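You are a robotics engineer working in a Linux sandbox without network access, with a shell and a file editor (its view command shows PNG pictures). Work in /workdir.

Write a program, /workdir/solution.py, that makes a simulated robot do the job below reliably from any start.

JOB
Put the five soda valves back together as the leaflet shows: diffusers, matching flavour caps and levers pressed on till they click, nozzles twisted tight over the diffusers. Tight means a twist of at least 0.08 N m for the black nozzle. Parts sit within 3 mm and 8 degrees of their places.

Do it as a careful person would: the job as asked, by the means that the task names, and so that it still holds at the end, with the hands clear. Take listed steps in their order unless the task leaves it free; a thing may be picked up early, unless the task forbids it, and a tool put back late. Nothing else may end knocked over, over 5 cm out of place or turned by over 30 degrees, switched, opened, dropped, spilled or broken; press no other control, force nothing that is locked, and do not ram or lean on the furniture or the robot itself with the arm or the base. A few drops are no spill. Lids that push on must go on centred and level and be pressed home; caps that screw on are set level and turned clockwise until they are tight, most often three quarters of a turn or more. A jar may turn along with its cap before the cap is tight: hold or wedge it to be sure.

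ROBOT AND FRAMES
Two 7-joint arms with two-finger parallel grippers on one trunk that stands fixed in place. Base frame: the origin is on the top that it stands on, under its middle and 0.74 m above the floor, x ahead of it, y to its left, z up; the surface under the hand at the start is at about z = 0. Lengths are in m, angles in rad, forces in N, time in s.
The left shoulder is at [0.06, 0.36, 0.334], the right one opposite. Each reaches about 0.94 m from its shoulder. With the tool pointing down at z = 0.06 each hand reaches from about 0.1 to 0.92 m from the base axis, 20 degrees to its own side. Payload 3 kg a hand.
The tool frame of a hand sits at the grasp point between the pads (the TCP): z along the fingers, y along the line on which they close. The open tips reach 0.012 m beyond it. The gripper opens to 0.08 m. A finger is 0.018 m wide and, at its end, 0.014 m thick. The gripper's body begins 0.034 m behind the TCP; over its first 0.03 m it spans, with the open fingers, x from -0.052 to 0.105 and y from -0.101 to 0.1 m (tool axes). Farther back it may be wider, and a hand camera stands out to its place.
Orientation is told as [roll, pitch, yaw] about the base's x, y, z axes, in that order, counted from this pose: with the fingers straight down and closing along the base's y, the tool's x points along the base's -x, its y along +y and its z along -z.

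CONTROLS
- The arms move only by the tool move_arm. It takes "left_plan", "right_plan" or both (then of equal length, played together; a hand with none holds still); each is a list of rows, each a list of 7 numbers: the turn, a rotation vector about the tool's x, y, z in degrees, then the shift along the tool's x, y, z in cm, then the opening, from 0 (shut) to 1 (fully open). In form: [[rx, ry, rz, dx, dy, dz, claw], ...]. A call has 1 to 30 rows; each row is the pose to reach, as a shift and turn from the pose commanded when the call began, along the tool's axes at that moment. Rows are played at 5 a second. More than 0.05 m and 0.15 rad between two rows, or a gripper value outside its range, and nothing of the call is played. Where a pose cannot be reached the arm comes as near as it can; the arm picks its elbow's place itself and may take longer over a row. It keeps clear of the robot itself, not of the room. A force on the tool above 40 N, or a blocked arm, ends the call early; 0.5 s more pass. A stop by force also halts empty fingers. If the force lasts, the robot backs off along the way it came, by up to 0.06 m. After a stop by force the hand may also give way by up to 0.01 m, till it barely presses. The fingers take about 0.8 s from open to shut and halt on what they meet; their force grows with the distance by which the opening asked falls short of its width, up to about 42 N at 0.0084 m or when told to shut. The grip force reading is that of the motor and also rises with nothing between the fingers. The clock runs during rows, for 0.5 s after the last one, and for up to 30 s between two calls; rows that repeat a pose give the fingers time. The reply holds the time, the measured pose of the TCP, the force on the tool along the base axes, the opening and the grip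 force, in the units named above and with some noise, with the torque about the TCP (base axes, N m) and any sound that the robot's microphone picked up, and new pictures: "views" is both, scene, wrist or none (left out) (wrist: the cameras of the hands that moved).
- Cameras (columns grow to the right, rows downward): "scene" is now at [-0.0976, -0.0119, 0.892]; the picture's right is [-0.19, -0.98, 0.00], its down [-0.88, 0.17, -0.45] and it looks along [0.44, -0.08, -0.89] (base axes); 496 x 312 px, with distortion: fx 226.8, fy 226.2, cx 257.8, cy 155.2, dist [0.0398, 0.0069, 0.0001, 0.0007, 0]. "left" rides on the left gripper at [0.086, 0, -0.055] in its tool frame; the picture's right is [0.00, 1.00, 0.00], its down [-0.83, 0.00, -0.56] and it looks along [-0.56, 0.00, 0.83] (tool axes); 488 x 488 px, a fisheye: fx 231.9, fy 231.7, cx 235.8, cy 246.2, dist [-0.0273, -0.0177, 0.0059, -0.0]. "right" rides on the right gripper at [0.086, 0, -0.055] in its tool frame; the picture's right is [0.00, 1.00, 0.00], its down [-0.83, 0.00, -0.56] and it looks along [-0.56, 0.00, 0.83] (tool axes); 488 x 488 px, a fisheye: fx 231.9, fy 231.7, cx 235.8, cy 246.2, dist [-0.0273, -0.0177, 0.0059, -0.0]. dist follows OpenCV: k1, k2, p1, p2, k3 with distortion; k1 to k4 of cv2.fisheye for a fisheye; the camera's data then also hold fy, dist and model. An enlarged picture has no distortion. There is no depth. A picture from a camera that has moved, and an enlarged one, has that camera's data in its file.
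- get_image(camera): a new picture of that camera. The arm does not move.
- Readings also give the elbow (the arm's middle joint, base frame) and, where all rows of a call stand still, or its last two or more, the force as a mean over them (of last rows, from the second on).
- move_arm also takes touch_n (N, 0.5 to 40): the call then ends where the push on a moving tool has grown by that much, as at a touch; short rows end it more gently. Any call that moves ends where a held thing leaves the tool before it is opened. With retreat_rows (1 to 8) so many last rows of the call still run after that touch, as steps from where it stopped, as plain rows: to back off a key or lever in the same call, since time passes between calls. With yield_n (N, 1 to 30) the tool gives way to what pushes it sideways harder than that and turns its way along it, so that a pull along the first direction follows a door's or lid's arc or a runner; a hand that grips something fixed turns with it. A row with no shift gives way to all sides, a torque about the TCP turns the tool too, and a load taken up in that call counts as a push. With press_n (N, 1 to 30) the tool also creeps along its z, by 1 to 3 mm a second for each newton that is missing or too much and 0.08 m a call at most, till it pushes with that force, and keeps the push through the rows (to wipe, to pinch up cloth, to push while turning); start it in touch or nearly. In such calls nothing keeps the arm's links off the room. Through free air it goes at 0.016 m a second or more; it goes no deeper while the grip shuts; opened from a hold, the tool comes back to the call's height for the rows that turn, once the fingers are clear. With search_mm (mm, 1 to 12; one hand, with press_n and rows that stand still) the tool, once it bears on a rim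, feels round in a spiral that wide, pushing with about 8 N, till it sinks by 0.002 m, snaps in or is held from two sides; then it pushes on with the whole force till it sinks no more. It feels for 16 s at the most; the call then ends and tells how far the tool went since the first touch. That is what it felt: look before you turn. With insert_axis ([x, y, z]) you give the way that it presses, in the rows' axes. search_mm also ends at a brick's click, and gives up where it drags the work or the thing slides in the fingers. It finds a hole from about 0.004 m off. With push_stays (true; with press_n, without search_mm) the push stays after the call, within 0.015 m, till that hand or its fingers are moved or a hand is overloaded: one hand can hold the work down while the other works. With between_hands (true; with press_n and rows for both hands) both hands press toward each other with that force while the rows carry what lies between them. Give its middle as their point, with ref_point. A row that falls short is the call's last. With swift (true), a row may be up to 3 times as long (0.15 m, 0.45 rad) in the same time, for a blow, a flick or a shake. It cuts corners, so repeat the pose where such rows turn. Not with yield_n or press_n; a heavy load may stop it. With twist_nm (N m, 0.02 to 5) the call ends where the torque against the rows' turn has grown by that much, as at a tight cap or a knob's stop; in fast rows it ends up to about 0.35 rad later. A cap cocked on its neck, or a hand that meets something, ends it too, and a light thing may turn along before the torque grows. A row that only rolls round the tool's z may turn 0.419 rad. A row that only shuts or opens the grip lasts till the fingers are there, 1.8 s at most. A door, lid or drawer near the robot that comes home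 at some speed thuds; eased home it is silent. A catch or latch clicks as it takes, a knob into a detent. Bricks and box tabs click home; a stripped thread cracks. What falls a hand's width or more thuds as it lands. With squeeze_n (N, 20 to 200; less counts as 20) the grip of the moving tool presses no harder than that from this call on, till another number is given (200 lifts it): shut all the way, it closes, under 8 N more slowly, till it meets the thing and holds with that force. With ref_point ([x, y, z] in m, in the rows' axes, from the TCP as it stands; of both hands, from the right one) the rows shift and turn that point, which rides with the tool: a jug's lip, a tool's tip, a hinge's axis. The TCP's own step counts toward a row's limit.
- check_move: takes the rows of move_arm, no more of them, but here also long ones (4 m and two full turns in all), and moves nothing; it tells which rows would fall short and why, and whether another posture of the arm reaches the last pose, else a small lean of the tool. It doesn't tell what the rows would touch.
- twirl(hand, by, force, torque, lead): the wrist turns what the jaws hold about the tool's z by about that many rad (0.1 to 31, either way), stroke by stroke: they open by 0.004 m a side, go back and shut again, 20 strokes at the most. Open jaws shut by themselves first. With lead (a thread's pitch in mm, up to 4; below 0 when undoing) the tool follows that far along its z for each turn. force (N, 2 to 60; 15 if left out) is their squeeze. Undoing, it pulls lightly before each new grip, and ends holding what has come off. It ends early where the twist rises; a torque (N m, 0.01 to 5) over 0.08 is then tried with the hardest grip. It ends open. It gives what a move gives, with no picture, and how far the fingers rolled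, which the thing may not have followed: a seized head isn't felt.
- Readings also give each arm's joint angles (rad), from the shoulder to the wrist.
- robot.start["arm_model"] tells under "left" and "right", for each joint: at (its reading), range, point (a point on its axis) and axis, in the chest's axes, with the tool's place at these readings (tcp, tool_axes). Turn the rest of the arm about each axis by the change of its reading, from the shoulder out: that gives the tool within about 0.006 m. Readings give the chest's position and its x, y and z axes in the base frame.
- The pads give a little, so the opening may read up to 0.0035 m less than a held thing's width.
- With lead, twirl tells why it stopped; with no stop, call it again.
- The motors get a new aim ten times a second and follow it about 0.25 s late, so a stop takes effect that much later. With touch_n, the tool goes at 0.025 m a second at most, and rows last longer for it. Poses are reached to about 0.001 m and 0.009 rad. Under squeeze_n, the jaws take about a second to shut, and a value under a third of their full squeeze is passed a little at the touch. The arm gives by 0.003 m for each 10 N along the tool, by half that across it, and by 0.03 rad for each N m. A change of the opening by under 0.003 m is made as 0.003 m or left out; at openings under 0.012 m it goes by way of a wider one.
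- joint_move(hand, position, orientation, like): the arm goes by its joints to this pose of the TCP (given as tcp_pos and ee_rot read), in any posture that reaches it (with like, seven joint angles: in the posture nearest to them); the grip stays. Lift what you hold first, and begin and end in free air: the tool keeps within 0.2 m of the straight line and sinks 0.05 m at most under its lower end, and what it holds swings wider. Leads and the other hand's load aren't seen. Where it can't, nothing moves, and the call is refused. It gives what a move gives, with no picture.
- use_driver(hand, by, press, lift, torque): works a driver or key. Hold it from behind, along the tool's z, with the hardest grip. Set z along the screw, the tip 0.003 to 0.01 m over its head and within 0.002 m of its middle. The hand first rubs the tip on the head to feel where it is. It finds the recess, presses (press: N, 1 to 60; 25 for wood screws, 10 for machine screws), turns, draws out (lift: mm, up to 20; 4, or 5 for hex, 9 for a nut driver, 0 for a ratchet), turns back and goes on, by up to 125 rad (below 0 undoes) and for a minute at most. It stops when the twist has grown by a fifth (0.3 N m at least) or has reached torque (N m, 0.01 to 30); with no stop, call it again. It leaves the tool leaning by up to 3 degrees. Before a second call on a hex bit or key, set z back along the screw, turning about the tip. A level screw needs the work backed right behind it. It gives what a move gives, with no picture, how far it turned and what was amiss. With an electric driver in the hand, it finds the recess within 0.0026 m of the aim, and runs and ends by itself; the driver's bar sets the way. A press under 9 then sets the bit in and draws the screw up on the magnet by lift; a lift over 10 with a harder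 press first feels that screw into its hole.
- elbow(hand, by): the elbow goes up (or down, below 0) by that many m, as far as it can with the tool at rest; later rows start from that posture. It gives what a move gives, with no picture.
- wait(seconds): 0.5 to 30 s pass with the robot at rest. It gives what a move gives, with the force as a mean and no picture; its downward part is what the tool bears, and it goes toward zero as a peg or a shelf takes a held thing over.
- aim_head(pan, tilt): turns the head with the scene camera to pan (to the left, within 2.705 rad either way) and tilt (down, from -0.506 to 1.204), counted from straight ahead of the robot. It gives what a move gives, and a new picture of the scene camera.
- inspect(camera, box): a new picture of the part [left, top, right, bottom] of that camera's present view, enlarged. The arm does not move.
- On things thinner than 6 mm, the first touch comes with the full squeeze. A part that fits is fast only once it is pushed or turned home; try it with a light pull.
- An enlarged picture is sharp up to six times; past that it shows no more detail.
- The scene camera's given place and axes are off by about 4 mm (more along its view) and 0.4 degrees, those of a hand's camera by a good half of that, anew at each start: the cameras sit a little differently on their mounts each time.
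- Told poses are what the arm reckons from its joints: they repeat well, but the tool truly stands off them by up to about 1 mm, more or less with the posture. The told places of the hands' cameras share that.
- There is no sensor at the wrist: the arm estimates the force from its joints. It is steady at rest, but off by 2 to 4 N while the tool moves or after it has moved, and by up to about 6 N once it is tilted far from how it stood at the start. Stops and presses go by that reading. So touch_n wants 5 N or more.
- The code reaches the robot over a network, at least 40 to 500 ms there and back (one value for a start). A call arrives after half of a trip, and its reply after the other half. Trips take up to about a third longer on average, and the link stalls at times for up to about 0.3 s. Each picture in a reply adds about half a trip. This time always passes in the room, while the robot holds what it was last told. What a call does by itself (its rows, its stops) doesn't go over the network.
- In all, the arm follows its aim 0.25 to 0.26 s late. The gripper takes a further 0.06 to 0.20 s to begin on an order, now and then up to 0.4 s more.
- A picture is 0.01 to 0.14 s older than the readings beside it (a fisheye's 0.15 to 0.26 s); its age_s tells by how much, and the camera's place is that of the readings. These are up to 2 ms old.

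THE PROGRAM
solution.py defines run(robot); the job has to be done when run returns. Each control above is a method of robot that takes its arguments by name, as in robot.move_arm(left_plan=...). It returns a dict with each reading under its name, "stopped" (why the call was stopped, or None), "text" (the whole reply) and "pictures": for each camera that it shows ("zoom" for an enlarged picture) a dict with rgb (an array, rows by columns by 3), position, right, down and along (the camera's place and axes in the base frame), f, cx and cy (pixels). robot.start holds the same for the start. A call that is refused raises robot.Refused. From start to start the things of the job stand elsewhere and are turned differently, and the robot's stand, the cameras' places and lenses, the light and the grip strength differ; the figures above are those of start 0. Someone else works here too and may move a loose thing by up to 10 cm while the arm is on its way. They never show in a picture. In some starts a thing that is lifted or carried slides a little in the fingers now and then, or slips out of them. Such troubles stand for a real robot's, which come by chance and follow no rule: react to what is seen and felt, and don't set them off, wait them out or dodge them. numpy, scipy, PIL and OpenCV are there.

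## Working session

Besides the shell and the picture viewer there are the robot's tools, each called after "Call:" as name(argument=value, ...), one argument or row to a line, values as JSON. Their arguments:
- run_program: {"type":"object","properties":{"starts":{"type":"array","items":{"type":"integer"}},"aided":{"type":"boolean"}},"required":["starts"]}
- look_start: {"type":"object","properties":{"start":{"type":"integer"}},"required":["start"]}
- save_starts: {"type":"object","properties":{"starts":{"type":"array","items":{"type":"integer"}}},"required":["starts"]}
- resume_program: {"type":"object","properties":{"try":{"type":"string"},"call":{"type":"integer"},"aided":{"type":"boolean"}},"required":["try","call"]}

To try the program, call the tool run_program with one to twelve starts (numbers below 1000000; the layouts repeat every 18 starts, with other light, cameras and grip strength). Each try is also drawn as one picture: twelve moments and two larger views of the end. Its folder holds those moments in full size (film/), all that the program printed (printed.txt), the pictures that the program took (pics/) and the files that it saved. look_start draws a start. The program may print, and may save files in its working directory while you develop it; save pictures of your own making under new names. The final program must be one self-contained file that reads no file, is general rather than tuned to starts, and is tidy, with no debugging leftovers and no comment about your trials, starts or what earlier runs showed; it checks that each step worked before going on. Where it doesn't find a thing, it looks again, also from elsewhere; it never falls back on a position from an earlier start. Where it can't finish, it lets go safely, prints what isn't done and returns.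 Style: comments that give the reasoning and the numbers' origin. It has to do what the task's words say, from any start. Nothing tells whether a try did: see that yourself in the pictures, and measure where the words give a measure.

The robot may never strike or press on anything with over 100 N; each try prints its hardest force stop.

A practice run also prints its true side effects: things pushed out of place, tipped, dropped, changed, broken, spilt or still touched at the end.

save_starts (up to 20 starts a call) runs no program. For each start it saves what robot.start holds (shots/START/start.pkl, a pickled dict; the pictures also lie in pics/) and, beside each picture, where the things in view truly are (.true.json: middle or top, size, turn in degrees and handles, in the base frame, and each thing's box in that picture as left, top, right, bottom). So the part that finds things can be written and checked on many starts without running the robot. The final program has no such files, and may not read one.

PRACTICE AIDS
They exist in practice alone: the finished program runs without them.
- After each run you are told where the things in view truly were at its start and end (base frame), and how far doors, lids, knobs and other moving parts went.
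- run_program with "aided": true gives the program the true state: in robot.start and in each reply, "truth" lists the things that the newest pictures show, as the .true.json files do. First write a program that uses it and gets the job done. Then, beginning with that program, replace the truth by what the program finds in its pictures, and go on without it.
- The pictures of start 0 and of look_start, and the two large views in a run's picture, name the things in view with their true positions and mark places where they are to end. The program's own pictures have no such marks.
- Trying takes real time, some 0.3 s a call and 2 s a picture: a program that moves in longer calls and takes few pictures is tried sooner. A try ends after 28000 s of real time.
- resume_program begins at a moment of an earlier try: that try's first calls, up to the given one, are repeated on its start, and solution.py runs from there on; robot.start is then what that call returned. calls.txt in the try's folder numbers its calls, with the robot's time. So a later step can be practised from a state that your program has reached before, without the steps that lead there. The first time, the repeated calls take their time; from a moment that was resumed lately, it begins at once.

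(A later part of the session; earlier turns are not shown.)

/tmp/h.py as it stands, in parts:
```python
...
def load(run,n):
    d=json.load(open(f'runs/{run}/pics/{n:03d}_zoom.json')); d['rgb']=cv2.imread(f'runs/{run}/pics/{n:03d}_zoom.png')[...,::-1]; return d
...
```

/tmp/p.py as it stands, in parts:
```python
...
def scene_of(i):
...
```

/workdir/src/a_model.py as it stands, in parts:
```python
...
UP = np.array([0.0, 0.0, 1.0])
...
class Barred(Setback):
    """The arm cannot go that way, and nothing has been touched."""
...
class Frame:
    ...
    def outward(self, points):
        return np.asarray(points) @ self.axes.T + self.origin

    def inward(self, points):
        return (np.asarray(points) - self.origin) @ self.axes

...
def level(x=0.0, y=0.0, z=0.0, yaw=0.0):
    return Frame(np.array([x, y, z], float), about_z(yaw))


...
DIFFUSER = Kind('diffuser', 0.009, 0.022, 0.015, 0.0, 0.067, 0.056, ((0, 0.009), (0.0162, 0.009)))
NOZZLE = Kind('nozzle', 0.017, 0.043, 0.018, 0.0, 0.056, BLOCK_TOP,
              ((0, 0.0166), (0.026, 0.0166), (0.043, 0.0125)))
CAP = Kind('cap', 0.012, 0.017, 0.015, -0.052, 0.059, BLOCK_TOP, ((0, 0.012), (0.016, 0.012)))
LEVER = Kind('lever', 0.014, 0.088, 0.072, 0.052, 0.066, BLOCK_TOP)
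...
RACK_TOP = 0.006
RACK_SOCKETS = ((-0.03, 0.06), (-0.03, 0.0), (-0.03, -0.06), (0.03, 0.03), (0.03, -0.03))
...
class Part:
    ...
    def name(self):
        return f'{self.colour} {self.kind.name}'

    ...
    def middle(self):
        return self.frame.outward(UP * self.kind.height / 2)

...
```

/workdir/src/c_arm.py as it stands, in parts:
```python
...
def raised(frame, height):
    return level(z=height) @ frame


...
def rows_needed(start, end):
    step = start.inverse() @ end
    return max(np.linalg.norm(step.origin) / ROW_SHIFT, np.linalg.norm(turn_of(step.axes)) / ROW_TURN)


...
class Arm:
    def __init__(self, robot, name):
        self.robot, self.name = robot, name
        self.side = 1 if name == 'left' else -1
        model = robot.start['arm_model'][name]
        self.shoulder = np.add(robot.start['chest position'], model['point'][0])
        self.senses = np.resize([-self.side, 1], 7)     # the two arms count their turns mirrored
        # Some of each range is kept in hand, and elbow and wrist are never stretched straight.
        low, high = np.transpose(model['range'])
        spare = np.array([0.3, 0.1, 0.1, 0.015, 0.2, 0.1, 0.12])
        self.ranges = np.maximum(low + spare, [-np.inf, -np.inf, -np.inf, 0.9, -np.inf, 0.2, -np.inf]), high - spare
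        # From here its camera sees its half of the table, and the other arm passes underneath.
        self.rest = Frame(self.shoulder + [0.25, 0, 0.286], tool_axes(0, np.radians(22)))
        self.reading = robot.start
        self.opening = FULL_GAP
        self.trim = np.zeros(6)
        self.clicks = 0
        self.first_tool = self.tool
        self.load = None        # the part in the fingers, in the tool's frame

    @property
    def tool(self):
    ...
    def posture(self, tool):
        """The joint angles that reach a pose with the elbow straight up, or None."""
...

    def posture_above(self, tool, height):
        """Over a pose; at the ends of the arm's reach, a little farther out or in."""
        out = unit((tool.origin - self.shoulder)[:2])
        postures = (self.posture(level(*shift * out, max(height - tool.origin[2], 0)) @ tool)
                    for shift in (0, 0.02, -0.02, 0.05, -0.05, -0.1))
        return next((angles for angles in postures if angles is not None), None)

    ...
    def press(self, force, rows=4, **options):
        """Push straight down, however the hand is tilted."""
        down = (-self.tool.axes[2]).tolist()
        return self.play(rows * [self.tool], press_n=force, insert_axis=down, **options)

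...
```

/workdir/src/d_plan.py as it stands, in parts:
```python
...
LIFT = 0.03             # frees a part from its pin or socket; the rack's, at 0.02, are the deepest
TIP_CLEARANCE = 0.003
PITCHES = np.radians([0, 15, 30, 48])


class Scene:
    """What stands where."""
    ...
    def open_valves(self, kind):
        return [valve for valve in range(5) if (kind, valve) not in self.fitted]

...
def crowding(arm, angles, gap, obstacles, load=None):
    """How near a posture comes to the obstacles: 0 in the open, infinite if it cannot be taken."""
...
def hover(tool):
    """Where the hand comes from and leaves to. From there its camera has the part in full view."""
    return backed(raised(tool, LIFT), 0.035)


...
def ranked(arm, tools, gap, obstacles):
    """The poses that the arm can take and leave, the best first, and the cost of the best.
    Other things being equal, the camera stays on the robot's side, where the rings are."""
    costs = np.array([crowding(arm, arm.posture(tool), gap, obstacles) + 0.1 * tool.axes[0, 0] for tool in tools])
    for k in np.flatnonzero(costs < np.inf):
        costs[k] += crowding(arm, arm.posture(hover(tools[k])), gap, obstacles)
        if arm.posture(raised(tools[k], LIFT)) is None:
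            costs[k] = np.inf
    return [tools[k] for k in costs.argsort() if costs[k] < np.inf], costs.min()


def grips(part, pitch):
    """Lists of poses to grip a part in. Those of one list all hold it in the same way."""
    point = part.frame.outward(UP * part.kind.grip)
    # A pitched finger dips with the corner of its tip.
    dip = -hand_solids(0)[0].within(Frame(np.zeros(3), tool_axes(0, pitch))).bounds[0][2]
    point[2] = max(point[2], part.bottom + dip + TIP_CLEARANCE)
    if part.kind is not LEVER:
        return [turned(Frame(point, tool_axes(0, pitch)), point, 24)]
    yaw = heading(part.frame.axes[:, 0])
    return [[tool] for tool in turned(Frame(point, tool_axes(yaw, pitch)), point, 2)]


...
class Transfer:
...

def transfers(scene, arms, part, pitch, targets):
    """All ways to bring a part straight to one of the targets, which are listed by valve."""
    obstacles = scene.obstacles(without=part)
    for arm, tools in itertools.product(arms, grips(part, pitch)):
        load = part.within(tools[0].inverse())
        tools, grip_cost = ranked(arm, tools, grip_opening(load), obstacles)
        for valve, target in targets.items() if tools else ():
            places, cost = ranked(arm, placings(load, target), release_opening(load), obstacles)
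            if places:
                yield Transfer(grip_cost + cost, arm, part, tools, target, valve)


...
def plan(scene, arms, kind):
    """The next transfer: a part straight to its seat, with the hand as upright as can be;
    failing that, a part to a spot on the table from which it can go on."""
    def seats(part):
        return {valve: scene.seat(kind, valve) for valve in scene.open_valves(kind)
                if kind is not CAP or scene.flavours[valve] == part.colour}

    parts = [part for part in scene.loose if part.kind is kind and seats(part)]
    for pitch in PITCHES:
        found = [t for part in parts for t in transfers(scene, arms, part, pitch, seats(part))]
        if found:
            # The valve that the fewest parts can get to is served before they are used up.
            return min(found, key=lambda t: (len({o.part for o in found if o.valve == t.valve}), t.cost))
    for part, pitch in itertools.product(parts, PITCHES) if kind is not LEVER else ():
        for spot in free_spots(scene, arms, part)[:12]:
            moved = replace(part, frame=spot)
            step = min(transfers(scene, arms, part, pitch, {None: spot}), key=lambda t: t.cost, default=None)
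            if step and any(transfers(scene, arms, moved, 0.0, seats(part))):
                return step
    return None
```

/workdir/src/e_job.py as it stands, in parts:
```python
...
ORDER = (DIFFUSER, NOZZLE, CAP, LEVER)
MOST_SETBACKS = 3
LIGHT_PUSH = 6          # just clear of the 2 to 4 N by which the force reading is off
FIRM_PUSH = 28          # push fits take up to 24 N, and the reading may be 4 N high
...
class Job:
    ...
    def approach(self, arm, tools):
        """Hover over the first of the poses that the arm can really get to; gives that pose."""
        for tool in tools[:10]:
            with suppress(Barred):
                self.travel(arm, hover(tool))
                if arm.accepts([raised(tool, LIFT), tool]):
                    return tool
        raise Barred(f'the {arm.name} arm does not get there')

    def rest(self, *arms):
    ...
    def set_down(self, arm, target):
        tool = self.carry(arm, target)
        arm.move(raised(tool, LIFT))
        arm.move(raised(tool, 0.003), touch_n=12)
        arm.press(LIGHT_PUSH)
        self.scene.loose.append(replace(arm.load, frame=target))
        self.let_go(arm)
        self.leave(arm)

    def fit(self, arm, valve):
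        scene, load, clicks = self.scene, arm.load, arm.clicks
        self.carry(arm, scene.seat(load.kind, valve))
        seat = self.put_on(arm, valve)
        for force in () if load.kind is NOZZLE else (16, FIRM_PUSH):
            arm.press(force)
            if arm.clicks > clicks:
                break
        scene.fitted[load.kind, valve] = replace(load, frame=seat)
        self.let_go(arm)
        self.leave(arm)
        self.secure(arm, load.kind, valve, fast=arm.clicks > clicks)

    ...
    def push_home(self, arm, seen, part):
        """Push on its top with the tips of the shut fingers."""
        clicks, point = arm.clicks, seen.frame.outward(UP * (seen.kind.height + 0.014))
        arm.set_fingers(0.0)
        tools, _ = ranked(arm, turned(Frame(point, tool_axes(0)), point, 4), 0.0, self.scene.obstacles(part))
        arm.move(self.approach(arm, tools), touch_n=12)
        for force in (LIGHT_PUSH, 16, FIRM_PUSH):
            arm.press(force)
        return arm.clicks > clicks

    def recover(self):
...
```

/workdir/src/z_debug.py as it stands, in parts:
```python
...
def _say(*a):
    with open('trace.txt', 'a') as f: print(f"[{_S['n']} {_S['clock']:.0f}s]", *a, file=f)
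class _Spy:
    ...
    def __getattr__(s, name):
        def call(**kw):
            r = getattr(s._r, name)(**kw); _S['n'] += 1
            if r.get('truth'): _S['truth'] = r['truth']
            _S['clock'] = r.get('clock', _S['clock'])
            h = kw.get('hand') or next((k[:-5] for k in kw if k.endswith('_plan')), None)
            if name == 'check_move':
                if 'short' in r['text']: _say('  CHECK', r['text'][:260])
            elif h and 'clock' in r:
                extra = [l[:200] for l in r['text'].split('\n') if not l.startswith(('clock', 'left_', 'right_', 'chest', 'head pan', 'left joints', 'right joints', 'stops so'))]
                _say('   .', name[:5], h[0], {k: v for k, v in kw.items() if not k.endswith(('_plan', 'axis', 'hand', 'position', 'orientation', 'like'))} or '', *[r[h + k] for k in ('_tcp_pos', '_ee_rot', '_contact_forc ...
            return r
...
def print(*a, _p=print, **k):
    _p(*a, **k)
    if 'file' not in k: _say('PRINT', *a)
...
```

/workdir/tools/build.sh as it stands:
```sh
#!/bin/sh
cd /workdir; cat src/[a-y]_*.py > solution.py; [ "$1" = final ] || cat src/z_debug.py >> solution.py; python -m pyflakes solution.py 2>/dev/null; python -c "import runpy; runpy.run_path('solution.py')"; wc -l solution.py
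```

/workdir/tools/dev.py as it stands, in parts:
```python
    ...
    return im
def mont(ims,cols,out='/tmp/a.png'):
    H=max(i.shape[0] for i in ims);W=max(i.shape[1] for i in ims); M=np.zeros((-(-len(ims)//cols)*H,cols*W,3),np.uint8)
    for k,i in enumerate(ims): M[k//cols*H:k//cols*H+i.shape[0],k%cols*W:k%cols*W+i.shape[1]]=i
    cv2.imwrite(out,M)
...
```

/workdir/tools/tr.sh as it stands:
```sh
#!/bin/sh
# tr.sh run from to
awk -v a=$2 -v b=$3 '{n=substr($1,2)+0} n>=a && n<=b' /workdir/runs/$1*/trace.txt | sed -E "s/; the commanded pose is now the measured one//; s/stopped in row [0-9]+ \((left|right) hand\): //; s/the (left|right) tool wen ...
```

View /workdir/start0/pics/000_scene.png

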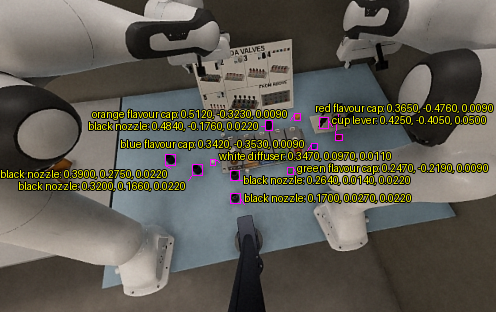

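```bash
cd /workdir && W=330 tools/tr.sh 015_start11 60 143
```

```text
[60 65s] . joint r  [0.3106 -0.3601 0.6201] [0.0 0.378 -0.004] [1.3 -2.3 -0.6] 0.08 j3 -0.005  
[65 66s] ring_flavours ['red' 'green' 'blue' 'orange' 'brown'] 0.4s
[65 66s] locate [ 0.454 -0.264  0. ] -0.026 0.61 0.7s
[65 66s] find_levers [array([ 0.426 -0.203]) array([ 0.424 -0.263]) array([ 0.422 -0.323]) array([ 0.485 -0.235]) array([ 0.483 -0.295])] 0.1s
[65 66s] find_parts ['black nozzle [0.504 0.028]' 'green cap [ 0.24  -0.096]' 'red cap [ 0.54  -0.256]' 'white diffuser [0.302 0.548]' 'orange cap [ 0.118 -0.18 ]' 'black nozzle [0.48  0.284]' 'blue cap [ 0.368 -0.15 ]' 'brown cap [ 0.498 -0.084]' 'black nozzle [0.408 0.372]' 'white diffuser [0.386 0.278]' 'white diffuser [0.258
[65 66s] plan white diffuser [0.258 0.276] right valve 4 to [0.3645 0.2064 0.056 ] grips 11 pitch 0 cost 1.56 3.0s
[66 72s] . move_ r  [0.3101 -0.3601 0.6197] [-0.002 0.382 0.0] [1.4 -1.6 -0.6] 0.0323 j3 -0.003  
[67 74s] . joint r  [0.4983 -0.0368 0.3992] [-0.113 0.157 -0.005] [0.9 -1.8 0.2] 0.0323 j3 0.086  
[68 76s] . joint r  [0.2578 0.2755 0.0799] [-0.002 -0.002 -0.002] [0.6 -2.0 -0.2] 0.0323 j3 0.005  
[71 77s] fit_standing white diffuser [0.2589 0.276  0.011 ] sup 0.85 moved [0.9 0.  0. ] axis [0. 0. 1.] vs truth [-0.1  1. 0. ] tilt 0 white diffuser 0.1s
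[72 79s] . move_ r  [0.2584 0.2758 0.045] [0.0 0.0 -0.002] [1.5 -1.2 0.1] 0.0323 j3 0.009  
[73 81s] . move_ r {'touch_n': 12} [0.2594 0.2765 0.0147] [0.0 0.0 -0.002] [0.6 -0.2 1.0] 0.0323 j3 0.007  
[74 82s] . move_ r  [0.2595 0.2765 0.0148] [0.0 0.0 0.007] [0.4 -0.3 1.5] 0.0166 j3 0.009  
[75 83s] . move_ r  [0.259 0.2758 0.08] [0.0 0.0 0.007] [2.6 -0.6 -0.7] 0.0166 j3 0.012  
[76 84s] . joint r  [0.3648 0.2063 0.1354] [0.003 0.002 0.002] [2.0 0.3 -0.9] 0.0166 j3 -0.005  
[79 86s] fit_block [ 0.23 -0.01  0.05] 0.1s
[80 86s] fit_held white diffuser [0.3643 0.2065 0.1316] sup 0.59 moved [-0.  0.  0.] axis [ 0. -0.  1.] vs truth [ 0.3  0.5 -0.4] tilt 1 white diffuser 0.2s
[81 88s] . move_ r {'touch_n': 12} [0.3657 0.2059 0.1041] [0.002 0.002 0.003] [0.7 -1.0 2.0] 0.0166 j3 -0.003  
[82 90s] . move_ r {'touch_n': 12} [0.3647 0.2068 0.084] [-0.003 -0.004 0.002] [1.4 -2.0 0.9] 0.0166 j3 -0.009  
[83 91s] . move_ r {'touch_n': 12} [0.366 0.2065 0.0851] [-0.003 -0.004 0.002] [0.3 -2.0 -0.5] 0.0166 j3 -0.009  
[84 92s] . move_ r {'touch_n': 12} [0.3654 0.2062 0.0843] [0.005 0.005 0.002] [0.8 -1.9 0.0] 0.0166 j3 0.0  
[85 95s] . move_ r {'press_n': 6} [0.3657 0.2063 0.0721] [0.007 0.006 0.001] [0.5 -0.7 5.0] 0.0166 j3 0.002  
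[86 96s] . move_ r {'press_n': 16} [0.366 0.2065 0.0719] [0.007 0.006 0.001] [-1.6 -4.5 15.0] 0.0166 j3 0.002  
[87 97s] . move_ r {'press_n': 28} [0.3659 0.2063 0.0709] [0.005 0.003 0.001] [-5.6 -14.3 28.8] 0.0166 j3 0.0 ['heard: snap'] 
[88 99s] . move_ r  [0.3658 0.2062 0.0708] [0.005 0.005 0.001] [1.4 -1.3 0.4] 0.0266 j3 0.0  
[89 100s] . move_ r  [0.3655 0.2057 0.1233] [0.005 0.003 0.001] [1.1 -1.4 -0.9] 0.0266 j3 0.003  
[89 100s] PRINT Looking again: the right arm fell short
[90 101s] . move_ r  [0.3655 0.2057 0.1232] [0.005 0.005 0.001] [1.0 -1.5 -0.7] 0.0346 j3 0.003  
[91 103s] . move_ r  [0.3662 0.2057 0.1878] [0.005 0.003 0.001] [0.6 -0.6 -1.2] 0.0346 j3 0.007  
[92 105s] . joint r  [0.4952 -0.1 0.4393] [-0.091 0.162 -0.002] [0.7 -1.1 0.3] 0.0346 j3 -0.164  
[93 107s] . joint r  [0.3097 -0.3595 0.6202] [0.0 0.38 0.0] [2.0 -0.9 0.0] 0.0346 j3 -0.002  
[98 108s] locate [ 0.454 -0.264  0. ] -0.026 0.62 0.7s
[98 108s] find_levers [array([ 0.426 -0.203]) array([ 0.424 -0.263]) array([ 0.422 -0.323]) array([ 0.485 -0.235]) array([ 0.483 -0.295])] 0.1s
[98 108s] find_parts ['black nozzle [0.504 0.028]' 'green cap [ 0.24  -0.096]' 'red cap [ 0.54  -0.256]' 'white diffuser [0.302 0.548]' 'orange cap [ 0.116 -0.18 ]' 'black nozzle [0.48  0.284]' 'blue cap [ 0.368 -0.15 ]' 'brown cap [ 0.496 -0.084]' 'black nozzle [0.408 0.37 ]' 'white diffuser [0.386 0.278]' 'black nozzle [0.23  
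[98 108s] plan white diffuser [0.21 0.28] right valve 0 to [ 0.365  -0.0656  0.056 ] grips 8 pitch 0 cost 1.61 2.1s
[99 113s] . move_ r  [0.31 -0.3594 0.62] [0.0 0.382 0.0] [2.2 -0.9 0.1] 0.0317 j3 -0.002  
[100 116s] . joint r  [0.4839 -0.0244 0.3977] [0.072 0.175 1.056] [0.1 -1.5 0.2] 0.0317 j3 0.086  
[101 118s] . joint r  [0.4838 -0.0243 0.3975] [0.072 0.175 1.056] [1.1 -1.0 0.7] 0.0317 j3 0.086  
[102 119s] . joint r  [0.4838 -0.0243 0.3976] [0.072 0.175 1.056] [0.8 -1.1 0.8] 0.0317 j3 0.086  
[103 120s] . joint r  [0.4839 -0.0243 0.3975] [0.072 0.175 1.056] [1.0 -1.2 0.8] 0.0317 j3 0.086  
[104 120s] . joint r  [0.4839 -0.0244 0.3976] [0.072 0.175 1.056] [1.0 -1.0 0.8] 0.0317 j3 0.086  
[105 121s] . joint r  [0.4839 -0.0244 0.3975] [0.072 0.175 1.056] [1.0 -1.1 0.9] 0.0317 j3 0.086  
[106 122s] . joint r  [0.4839 -0.0244 0.3975] [0.072 0.175 1.056] [1.1 -1.2 0.7] 0.0317 j3 0.086  
[107 124s] . joint r  [0.4839 -0.0243 0.3975] [0.072 0.175 1.056] [1.2 -1.0 0.9] 0.0317 j3 0.086  
[107 124s] PRINT Looking again: the right arm does not get there
[108 125s] . move_ r  [0.4839 -0.0244 0.3975] [0.072 0.175 1.056] [1.1 -1.1 0.9] 0.0397 j3 0.086  
[109 126s] . move_ r  [0.4891 -0.0202 0.462] [0.072 0.175 1.056] [-0.1 -1.7 -1.0] 0.0397 j3 0.093  
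[110 127s] . joint r  [0.4892 -0.0201 0.4619] [0.072 0.175 1.056] [-0.1 -1.7 -1.0] 0.0397 j3 0.093  
[111 129s] . joint r  [0.3102 -0.3604 0.6196] [0.0 0.384 -0.007] [1.8 -1.7 -0.4] 0.0397 j3 -0.003  
[116 130s] locate [ 0.454 -0.264  0. ] -0.026 0.62 0.5s
[116 130s] find_levers [array([ 0.426 -0.203]) array([ 0.424 -0.263]) array([ 0.422 -0.323]) array([ 0.485 -0.235]) array([ 0.483 -0.295])] 0.1s
[116 130s] find_parts ['black nozzle [0.504 0.028]' 'green cap [ 0.24  -0.096]' 'red cap [ 0.54  -0.256]' 'orange cap [ 0.118 -0.18 ]' 'black nozzle [0.48  0.284]' 'white diffuser [0.386 0.276]' 'white diffuser [0.302 0.548]' 'blue cap [ 0.368 -0.15 ]' 'brown cap [ 0.498 -0.084]' 'black nozzle [0.408 0.37 ]' 'black nozzle [0.23 
[116 130s] plan white diffuser [0.21 0.28] right valve 0 to [ 0.365  -0.0656  0.056 ] grips 8 pitch 0 cost 1.61 1.0s
[117 134s] . move_ r  [0.3101 -0.3601 0.6198] [-0.002 0.386 -0.004] [1.6 -1.6 -0.7] 0.0317 j3 -0.002  
[118 136s] . joint r  [0.4837 -0.0237 0.3962] [0.075 0.184 1.054] [0.3 -1.7 -0.7] 0.0317 j3 0.131  
[119 136s] . joint r  [0.4836 -0.024 0.3962] [0.075 0.178 1.051] [-0.1 -1.8 -0.3] 0.0317 j3 0.131  
[120 138s] . joint r  [0.4836 -0.024 0.3962] [0.075 0.18 1.051] [0.0 -1.8 -0.1] 0.0317 j3 0.131  
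[121 138s] . joint r  [0.4836 -0.024 0.3962] [0.075 0.18 1.051] [-0.1 -1.7 -0.3] 0.0317 j3 0.131  
[122 139s] . joint r  [0.4836 -0.024 0.3962] [0.075 0.18 1.051] [-0.2 -1.7 -0.2] 0.0317 j3 0.131  
[123 140s] . joint r  [0.4836 -0.024 0.3963] [0.075 0.18 1.051] [-0.1 -1.8 -0.2] 0.0317 j3 0.131  
[124 141s] . joint r  [0.4836 -0.024 0.3962] [0.075 0.18 1.051] [-0.2 -1.8 -0.1] 0.0317 j3 0.131  
[125 143s] . joint r  [0.4836 -0.024 0.3963] [0.075 0.18 1.051] [-0.1 -1.7 -0.1] 0.0317 j3 0.131  
[125 143s] PRINT Looking again: the right arm does not get there
[126 144s] . move_ r  [0.4836 -0.024 0.3962] [0.075 0.18 1.051] [-0.1 -1.8 0.0] 0.0397 j3 0.131  
[127 145s] . move_ r  [0.4884 -0.02 0.4606] [0.075 0.178 1.051] [1.0 -0.8 0.4] 0.0397 j3 0.136  
[128 146s] . joint r  [0.4885 -0.02 0.4604] [0.075 0.18 1.051] [1.1 -0.9 0.5] 0.0397 j3 0.136  
[129 149s] . joint r  [0.3108 -0.3597 0.6196] [0.0 0.385 0.001] [-0.2 0.0 -1.4] 0.0397 j3 -0.003  
[134 150s] locate [ 0.454 -0.264  0. ] -0.026 0.62 0.5s
[134 150s] find_levers [array([ 0.426 -0.203]) array([ 0.424 -0.263]) array([ 0.422 -0.323]) array([ 0.485 -0.235]) array([ 0.483 -0.295])] 0.1s
[134 150s] find_parts ['black nozzle [0.504 0.028]' 'green cap [ 0.24  -0.096]' 'red cap [ 0.54  -0.256]' 'white diffuser [0.386 0.276]' 'orange cap [ 0.116 -0.18 ]' 'black nozzle [0.48  0.284]' 'white diffuser [0.302 0.548]' 'blue cap [ 0.368 -0.15 ]' 'brown cap [ 0.496 -0.084]' 'black nozzle [0.408 0.37 ]' 'black nozzle [0.23 
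[134 150s] plan white diffuser [0.21 0.28] right valve 0 to [ 0.365  -0.0656  0.056 ] grips 8 pitch 0 cost 1.61 1.5s
[135 155s] . move_ r  [0.3107 -0.3597 0.6196] [0.0 0.385 0.001] [-0.1 0.0 -1.2] 0.0317 j3 -0.003  
[136 158s] . joint r  [0.484 -0.0249 0.3971] [0.07 0.18 1.053] [-0.7 -1.1 -1.1] 0.0317 j3 0.117  
[137 160s] . joint r  [0.4839 -0.0254 0.3973] [0.072 0.18 1.053] [-1.0 0.0 -0.9] 0.0317 j3 0.117  
[138 160s] . joint r  [0.4839 -0.0254 0.3974] [0.07 0.18 1.053] [-0.9 0.2 -1.0] 0.0317 j3 0.117  
[139 161s] . joint r  [0.4839 -0.0254 0.3974] [0.07 0.18 1.053] [-1.0 0.2 -0.9] 0.0317 j3 0.117  
[140 162s] . joint r  [0.4839 -0.0254 0.3974] [0.07 0.18 1.053] [-0.9 0.3 -0.9] 0.0317 j3 0.117  
[141 163s] . joint r  [0.4839 -0.0254 0.3974] [0.07 0.18 1.053] [-0.9 0.2 -0.8] 0.0317 j3 0.117  
[142 164s] . joint r  [0.4839 -0.0254 0.3974] [0.07 0.18 1.053] [-1.0 0.1 -0.9] 0.0317 j3 0.117  
[143 165s] . joint r  [0.4839 -0.0254 0.3974] [0.07 0.18 1.053] [-1.0 0.2 -0.8] 0.0317 j3 0.117  
[143 165s] PRINT Not finished: the right arm does not get there
[143 165s] PRINT calls 143 clock 165.4 real 145
```

```bash
cd /workdir && sed -n 80,95p runs/015_start11/calls.txt | cut -c1-400
```

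```text
80 86.0 s inspect
81 88.3 s move_arm
82 89.9 s move_arm
83 91.0 s move_arm
84 92.0 s move_arm
85 94.6 s move_arm
86 96.0 s move_arm
87 97.4 s move_arm
88 98.8 s move_arm
89 100.4 s move_arm
90 101.4 s move_arm
91 103.0 s move_arm
92 104.8 s joint_move
93 106.8 s joint_move
94 108.0 s wait
95 108.0 s inspect
```

```bash
cd /workdir && cat /tmp/p.py; ls shots | head -30; grep -h "CHECK" runs/*/trace.txt | head -5 | cut -c1-400; grep -h "locate" runs/015*/trace.txt | awk 'NR<=40' | grep -E "^\[1[0-9] " 
```

```text
exec(open('/workdir/tools/dev.py').read())
import json
class R: pass
def scene_of(i):
    T={}
    for f in glob.glob(f'/workdir/shots/{i}/pics/*.true.json'):
        for t in json.load(open(f))['things']: T[(t['name'],tuple(t['centre']))]=t
    lv=[t['centre'] for t in T.values() if 'lever' in t['name']][0]
    rack=level(lv[0]+0.03,lv[1]-0.06); block=rack@level(-0.09,0.335); bx,by=block.origin[:2]
    sc=Scene((np.array([0,by-0.66]),np.array([bx+0.43,by+0.64])),block,rack,block@level(0.205,0.03))
    sc.flavours=['red','green','blue','orange','brown']
    K={'diffuser':DIFFUSER,'nozzle':NOZZLE,'cap':CAP}
    sc.loose=[Part(K[t['name'].split()[-1]],t['name'].split()[0],level(*t['centre'][:2])) for t in T.values() if 'lever' not in t['name']]
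    sc.loose+=[Part(LEVER,'black',rack@level(*xy,RACK_TOP,np.pi/2)) for xy in RACK_SOCKETS]
    r=R(); r.start=pickle.load(open(f'shots/{i}/start.pkl','rb'))
    return sc,[Arm(r,h) for h in('left','right')]
def sim(i):
    sc,arms=scene_of(i); t0=time.time(); o=[]; n=len(sc.loose)
    for kind in (DIFFUSER,NOZZLE,CAP,LEVER):
        while sc.open_valves(kind):
            t=plan(sc,arms,kind)
            if not t: o.append('FAIL '+kind.name+str([p.middle[:2].round(3) for p in sc.loose if p.kind is kind])); break
            pitch=round(np.degrees(t.arm.polar(t.grips[0])[4]))
            if pitch or t.valve is None or len(t.grips)<3 and kind is not LEVER: o.append(f'{t.part.name}{t.part.middle[:2].round(2)} {t.arm.name[0]} p{pitch} v{t.valve} n{len(t.grips)}')
            sc.loose.remove(t.part); q=replace(t.part,frame=t.target)
            if t.valve is None: sc.loose.append(q)
            else: sc.fitted[kind,t.valve]=q
    return i,n,round(time.time()-t0),o
if __name__=='__main__':
    from multiprocessing import Pool
    sc,arms=scene_of(0)
    for a in arms: print(a.joints(a.tool),a.reading[a.name+'_elbow'],a.reading[a.name+'_joint angles'],a.polar(a.tool),a.reaches(a.rest),np.linalg.norm(a.joints(a.rest)[1]-a.shoulder),len(hand_skin(0.03)))
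    for r in Pool(os.cpu_count()).imap(sim,range(18)): print(r,flush=True)
0
1
10
11
12
13
14
15
16
17
2
3
4
5
6
7
8
9
[478 744s]   CHECK right hand would fall short: row 1, 2 (row 1: the arm would meet the robot's body; short by 0.004 m and 0.0 rad; another posture of the arm reaches the last pose)
[13 13s] locate [ 0.366 -0.132  0.   ] 0.000 0.83 0.5s
[13 13s] locate [ 0.456 -0.464  0.   ] 0.026 0.69 0.6s
[13 13s] locate [ 0.55 -0.11  0.  ] -0.105 0.79 1.2s
[13 13s] locate [ 0.456 -0.464  0.   ] 0.026 0.69 0.4s
[13 12s] locate [0.364 0.068 0.   ] 0.000 0.77 0.6s
[13 12s] locate [ 0.452 -0.27   0.   ] 0.026 0.52 0.5s
[13 12s] locate [0.576 0.076 0.   ] -0.026 0.61 0.7s
[13 12s] locate [ 0.452 -0.27   0.   ] 0.026 0.52 0.5s
[13 15s] locate [0.366 0.07  0.   ] 0.000 0.80 0.5s
[13 15s] locate [ 0.448 -0.266  0.   ] -0.026 0.51 0.5s
[13 15s] locate [0.536 0.054 0.   ] -0.105 0.60 0.9s
[13 15s] locate [ 0.448 -0.266  0.   ] -0.026 0.51 0.5s
[13 11s] locate [ 0.368 -0.026  0.   ] 0.000 0.79 0.5s
[13 11s] locate [ 0.456 -0.366  0.   ] 0.026 0.50 0.6s
[13 11s] locate [ 0.582 -0.01   0.   ] 0.026 0.62 1.4s
[13 11s] locate [ 0.456 -0.366  0.   ] 0.026 0.50 0.6s
[13 12s] locate [0.314 0.02  0.   ] 0.000 0.84 0.4s
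[13 12s] locate [ 0.404 -0.316  0.   ] 0.026 0.54 0.5s
[13 12s] locate [0.516 0.018 0.   ] 0.000 0.77 0.7s
[13 12s] locate [ 0.404 -0.316  0.   ] 0.026 0.54 0.4s
```

```bash
cd /workdir && cat > /tmp/lay.py <<'E'
exec(open('/tmp/p.py').read().split("def sim")[0])
im=np.full((900,1400,3),255,np.uint8)
P=lambda x,y:(int(700-y*1000),int(450-x*1000))
col={DIFFUSER:(255,120,0),NOZZLE:(0,0,0),CAP:(0,0,255),LEVER:(0,150,0)}
dm=[]
for i in range(18):
    sc,arms=scene_of(i); b=sc.block.origin
    L=[p for p in sc.loose if p.kind is not LEVER]
    d=min((np.linalg.norm(p.middle[:2]-q.middle[:2]),p.kind.name,q.kind.name) for p in L for q in L if p is not q)
    print(i,b[:2].round(3),len(L),round(d[0],3),d[1:])
    for p in sc.loose:
        cv2.circle(im,P(*(p.middle-b)[:2]),int(p.kind.radius*1000),col[p.kind],1); cv2.putText(im,str(i),P(*(p.middle-b)[:2]+[-0.003,0.006]),0,0.3,col[p.kind])
cv2.rectangle(im,P(-.078,-.193),P(.078,.193),(0,0,0));cv2.rectangle(im,P(-.07,-.168),P(.07,.168),(0,0,0));cv2.rectangle(im,P(.04,-.42),P(.14,-.25),(0,0,0))
cv2.imwrite('/tmp/a.png',im)
E
python3 /tmp/lay.py
```

```text
0 [ 0.365 -0.13 ] 15 0.057 ('diffuser', 'nozzle')
1 [ 0.365 -0.13 ] 14 0.056 ('cap', 'cap')
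2 [0.315 0.12 ] 15 0.072 ('diffuser', 'diffuser')
3 [ 0.365 -0.03 ] 13 0.051 ('diffuser', 'nozzle')
4 [ 0.365 -0.13 ] 15 0.052 ('cap', 'diffuser')
5 [ 0.365 -0.13 ] 12 0.057 ('cap', 'cap')
6 [ 0.365 -0.03 ] 14 0.061 ('diffuser', 'nozzle')
7 [ 0.365 -0.03 ] 15 0.069 ('diffuser', 'nozzle')
8 [ 0.365 -0.03 ] 15 0.051 ('diffuser', 'diffuser')
9 [ 0.365 -0.03 ] 15 0.057 ('diffuser', 'diffuser')
10 [0.365 0.07 ] 14 0.064 ('cap', 'nozzle')
11 [0.365 0.07 ] 15 0.049 ('diffuser', 'diffuser')
12 [ 0.365 -0.13 ] 14 0.065 ('diffuser', 'nozzle')
13 [0.365 0.07 ] 14 0.068 ('diffuser', 'diffuser')
14 [ 0.315 -0.23 ] 14 0.072 ('nozzle', 'nozzle')
15 [ 0.365 -0.03 ] 15 0.069 ('cap', 'diffuser')
16 [ 0.365 -0.03 ] 14 0.063 ('cap', 'cap')
17 [0.315 0.02 ] 15 0.062 ('nozzle', 'nozzle')
```

View /tmp/a.png

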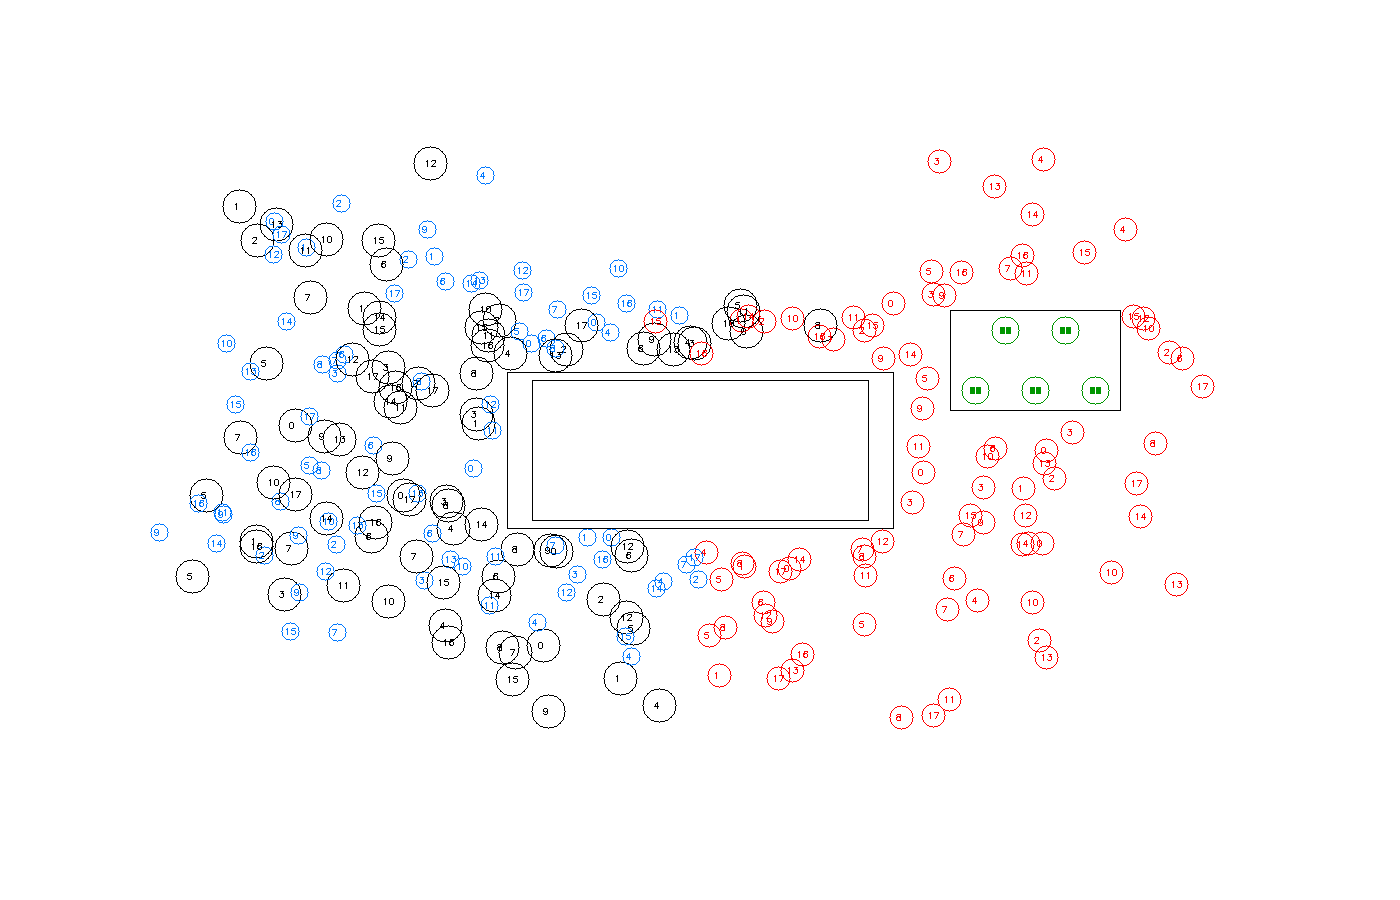

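```bash
cd /workdir && python3 - <<'E'
import re
p='src/d_plan.py'; s=open(p).read()
s=s.replace("""PITCHES = np.radians([0, 15, 30, 48])
""","""# Ways to hold a part: the hand's pitch, and how much higher than usual it grips. The plainest
# come first. The others get at parts that stand hard by the block, the rack or the robot.
HOLDS = sorted(itertools.product(np.radians(range(-16, 49, 8)), (0, 0.003, 0.007)),
               key=lambda hold: abs(hold[0] - 0.01) / 0.2 + hold[1] / 0.003)
""")
s=s.replace("""    for k in np.flatnonzero(costs < np.inf):
        costs[k] += crowding(arm, arm.posture(hover(tools[k])), gap, obstacles)
        if arm.posture(raised(tools[k], LIFT)) is None:
            costs[k] = np.inf
""","""    for k in np.flatnonzero(costs < np.inf):
        costs[k] += np.inf if arm.was_barred_from(tools[k]) else sum(
            crowding(arm, arm.posture(above), gap, obstacles) for above in (raised(tools[k], LIFT), hover(tools[k])))
""")
s=s.replace("def grips(part, pitch):","def grips(part, pitch, rise):").replace("part.frame.outward(UP * part.kind.grip)","part.frame.outward(UP * (part.kind.grip + rise))")
s=s.replace("point, 24)]","point, 36)]")
s=s.replace("def transfers(scene, arms, part, pitch, targets):","def transfers(scene, arms, part, hold, targets):").replace("grips(part, pitch))","grips(part, *hold))")
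s=s.replace("for pitch in PITCHES:","for hold in HOLDS:").replace("part, pitch, seats(part))]","part, hold, seats(part))]")
s=s.replace("for part, pitch in itertools.product(parts, PITCHES)","for part, hold in itertools.product(parts, HOLDS)").replace("part, pitch, {None","part, hold, {None").replace("moved, 0.0,","moved, HOLDS[0],")
open(p,'w').write(s)
p='src/c_arm.py'; s=open(p).read()
s=s.replace("""        self.load = None        # the part in the fingers, in the tool's frame
""","""        self.load = None        # the part in the fingers, in the tool's frame
        self.barred = []        # poses that it has failed to get to
""")
s=s.replace("""    def posture_above(""","""    def was_barred_from(self, tool):
        return any(rows_needed(tool, other) < 0.5 for other in self.barred)

    def posture_above(""")
open(p,'w').write(s)
E
cat > /tmp/p.py <<'E'
exec(open('/workdir/tools/dev.py').read())
import json
class R: pass
def scene_of(i):
    T={}
    for f in glob.glob(f'/workdir/shots/{i%18}/pics/*.true.json'):
        for t in json.load(open(f))['things']: T[(t['name'],tuple(t['centre']))]=t
    lv=[t['centre'] for t in T.values() if 'lever' in t['name']][0]
    rack=level(lv[0]+0.03,lv[1]-0.06); block=rack@level(-0.09,0.335); bx,by=block.origin[:2]
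    rng=np.random.default_rng(i)
    sc=Scene((np.array([0,by-0.66]),np.array([bx+0.43,by+0.64])),block,rack,block@level(rng.uniform(0.17,0.22),rng.uniform(-.02,.03),0,rng.uniform(-.11,.11)))
    sc.flavours=['red','green','blue','orange','brown']
    K={'diffuser':DIFFUSER,'nozzle':NOZZLE,'cap':CAP}
    sc.loose=[Part(K[t['name'].split()[-1]],t['name'].split()[0],level(*t['centre'][:2])) for t in T.values() if 'lever' not in t['name']]
    if i>=18:
        sc.loose=[]
        for kind,(y0,y1) in ((DIFFUSER,(0,.52)),(NOZZLE,(-.05,.52)),(CAP,(-.5,.05))):
            k=0
            while k<5:
                q=block.outward([rng.uniform(-.27,.29),rng.uniform(y0,y1),0]); r=kind.radius
                u=block.inward(q); v=rack.inward(q); w=sc.leaflet.inward(q)
                if abs(u[0])<.078+r and abs(u[1])<.193+r or abs(v[0])<.052+r and abs(v[1])<.087+r or w[0]>-.045 and abs(w[1])<.23: continue
                if any(np.linalg.norm(p.frame.origin-q)<.05 for p in sc.loose) or np.hypot(*q[:2])<.16 or np.hypot(q[0]-.06,abs(q[1])-.36)<.125 or np.hypot(u[0]/.3,(abs(u[1])-.25)/.3)>1.05: continue
                sc.loose.append(Part(kind,sc.flavours[k] if kind is CAP else 'x',level(*q))); k+=1
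    else:
        # keep the sheet behind the parts
        while any(sc.leaflet.inward(p.middle)[0]>-.04 and abs(sc.leaflet.inward(p.middle)[1])<.17 for p in sc.loose): sc.leaflet=sc.leaflet@level(.005)
        while any(sc.leaflet.inward(p.middle)[0]>-.02 and 0<sc.leaflet.inward(p.middle)[1]<.24 for p in sc.loose): sc.leaflet=sc.leaflet@level(0,-.005)
    sc.loose+=[Part(LEVER,'black',rack@level(*xy,RACK_TOP,np.pi/2)) for xy in RACK_SOCKETS]
    r=R(); r.start=pickle.load(open(f'/workdir/shots/{i%18}/start.pkl','rb'))
    return sc,[Arm(r,h) for h in('left','right')]
def sim(i):
    sc,arms=scene_of(i); t0=time.time(); o=[]; n=len(sc.loose)
    for kind in (DIFFUSER,NOZZLE,CAP,LEVER):
        while sc.open_valves(kind) and any(p.kind is kind for p in sc.loose):
            t=plan(sc,arms,kind)
            if not t: o.append('FAIL '+kind.name+str([(sc.block.inward(p.middle)[:2].round(3).tolist(),p.middle[:2].round(2).tolist()) for p in sc.loose if p.kind is kind])); break
            pitch=round(np.degrees(np.arcsin(t.grips[0].axes[2,0]))); rise=round(1000*(t.grips[0].origin[2]-t.part.frame.origin[2]-kind.grip))
            if abs(pitch)>16 or t.valve is None or rise>3: o.append(f'{kind.name[:3]} {t.arm.name[0]}p{pitch}+{rise}{"R" if t.valve is None else ""}')
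            sc.loose.remove(t.part); q=replace(t.part,frame=t.target)
            if t.valve is None: sc.loose.append(q)
            else: sc.fitted[kind,t.valve]=q
    return i,n,round(time.time()-t0),o
if __name__=='__main__':
    from multiprocessing import Pool
    for r in Pool(2).imap(sim,eval(sys.argv[1])): print(r,flush=True)
E
export OMP_NUM_THREADS=1 OPENBLAS_NUM_THREADS=1; timeout 570 python3 /tmp/p.py "range(18)"
```

```text
(0, 20, 87, ['FAIL diffuser[([-0.087, 0.089], [0.28, -0.04])]', 'cap rp24+2R', 'FAIL cap[([0.147, -0.193], [0.51, -0.32])]'])
(1, 19, 13, ['dif lp32+3', 'cap rp24+2'])
(2, 20, 11, ['dif lp32+3', 'cap lp24+2'])
(3, 18, 97, ['cap rp32+3', 'FAIL cap[([0.288, -0.239], [0.65, -0.27]), ([0.156, -0.233], [0.52, -0.26])]'])
(4, 20, 70, ['FAIL diffuser[([0.275, 0.215], [0.64, 0.08])]', 'cap lp24+2'])
(5, 17, 11, ['cap rp16+7'])
(6, 19, 19, [])
(7, 20, 14, [])
(8, 20, 17, ['cap lp40+3'])
(9, 20, 14, ['noz lp24+0'])
(10, 19, 14, [])
(11, 20, 15, ['cap lp24+2'])
(12, 19, 14, ['noz lp48+7'])
(13, 19, 9, [])
(14, 19, 138, ['cap rp0+0R', 'cap rp8+1R', 'FAIL cap[([0.096, -0.21], [0.41, -0.44]), ([-0.109, -0.099], [0.21, -0.33])]'])
(15, 20, 19, [])
(16, 19, 11, [])
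(17, 20, 14, ['cap rp40+3', 'cap rp48+3'])
```

```bash
cd /workdir && python3 - <<'E'
p='src/e_job.py'; s=open(p).read()
s=s.replace("MOST_SETBACKS = 3","MOST_SETBACKS = 7")
s=s.replace("""                    return tool
        raise Barred(f'the {arm.name} arm does not get there')""","""                    return tool
            arm.barred.append(tool)
        raise Barred(f'the {arm.name} arm does not get there')""")
s=s.replace("""        for force in () if load.kind is NOZZLE else (16, FIRM_PUSH):
            arm.press(force)
            if arm.clicks > clicks:
                break
""","""        if load.kind is not NOZZLE:
            self.press_home(arm, clicks)
""")
s=s.replace("""        for force in (LIGHT_PUSH, 16, FIRM_PUSH):
            arm.press(force)
        return arm.clicks > clicks
""","""        arm.press(LIGHT_PUSH)
        self.press_home(arm, clicks)
        return arm.clicks > clicks

    def press_home(self, arm, clicks):
        for force in (16, 22, FIRM_PUSH):
            arm.press(force)
            if arm.clicks > clicks:
                break
        # The arm gives under a push, so its aim lies deeper than the hand; this takes that back.
        arm.press(LIGHT_PUSH)
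""")
open(p,'w').write(s)
p='src/z_debug.py'; s=open(p).read()
s=s.replace("""            r = getattr(s._r, name)(**kw); _S['n'] += 1
""","""            try: r = getattr(s._r, name)(**kw); _S['n'] += 1
            except s.Refused as e: _say('  REFUSED', name, kw.get('position'), str(e)[:300]); raise
""")
open(p,'w').write(s)
E
tools/build.sh
```

```text
1466 solution.py
```

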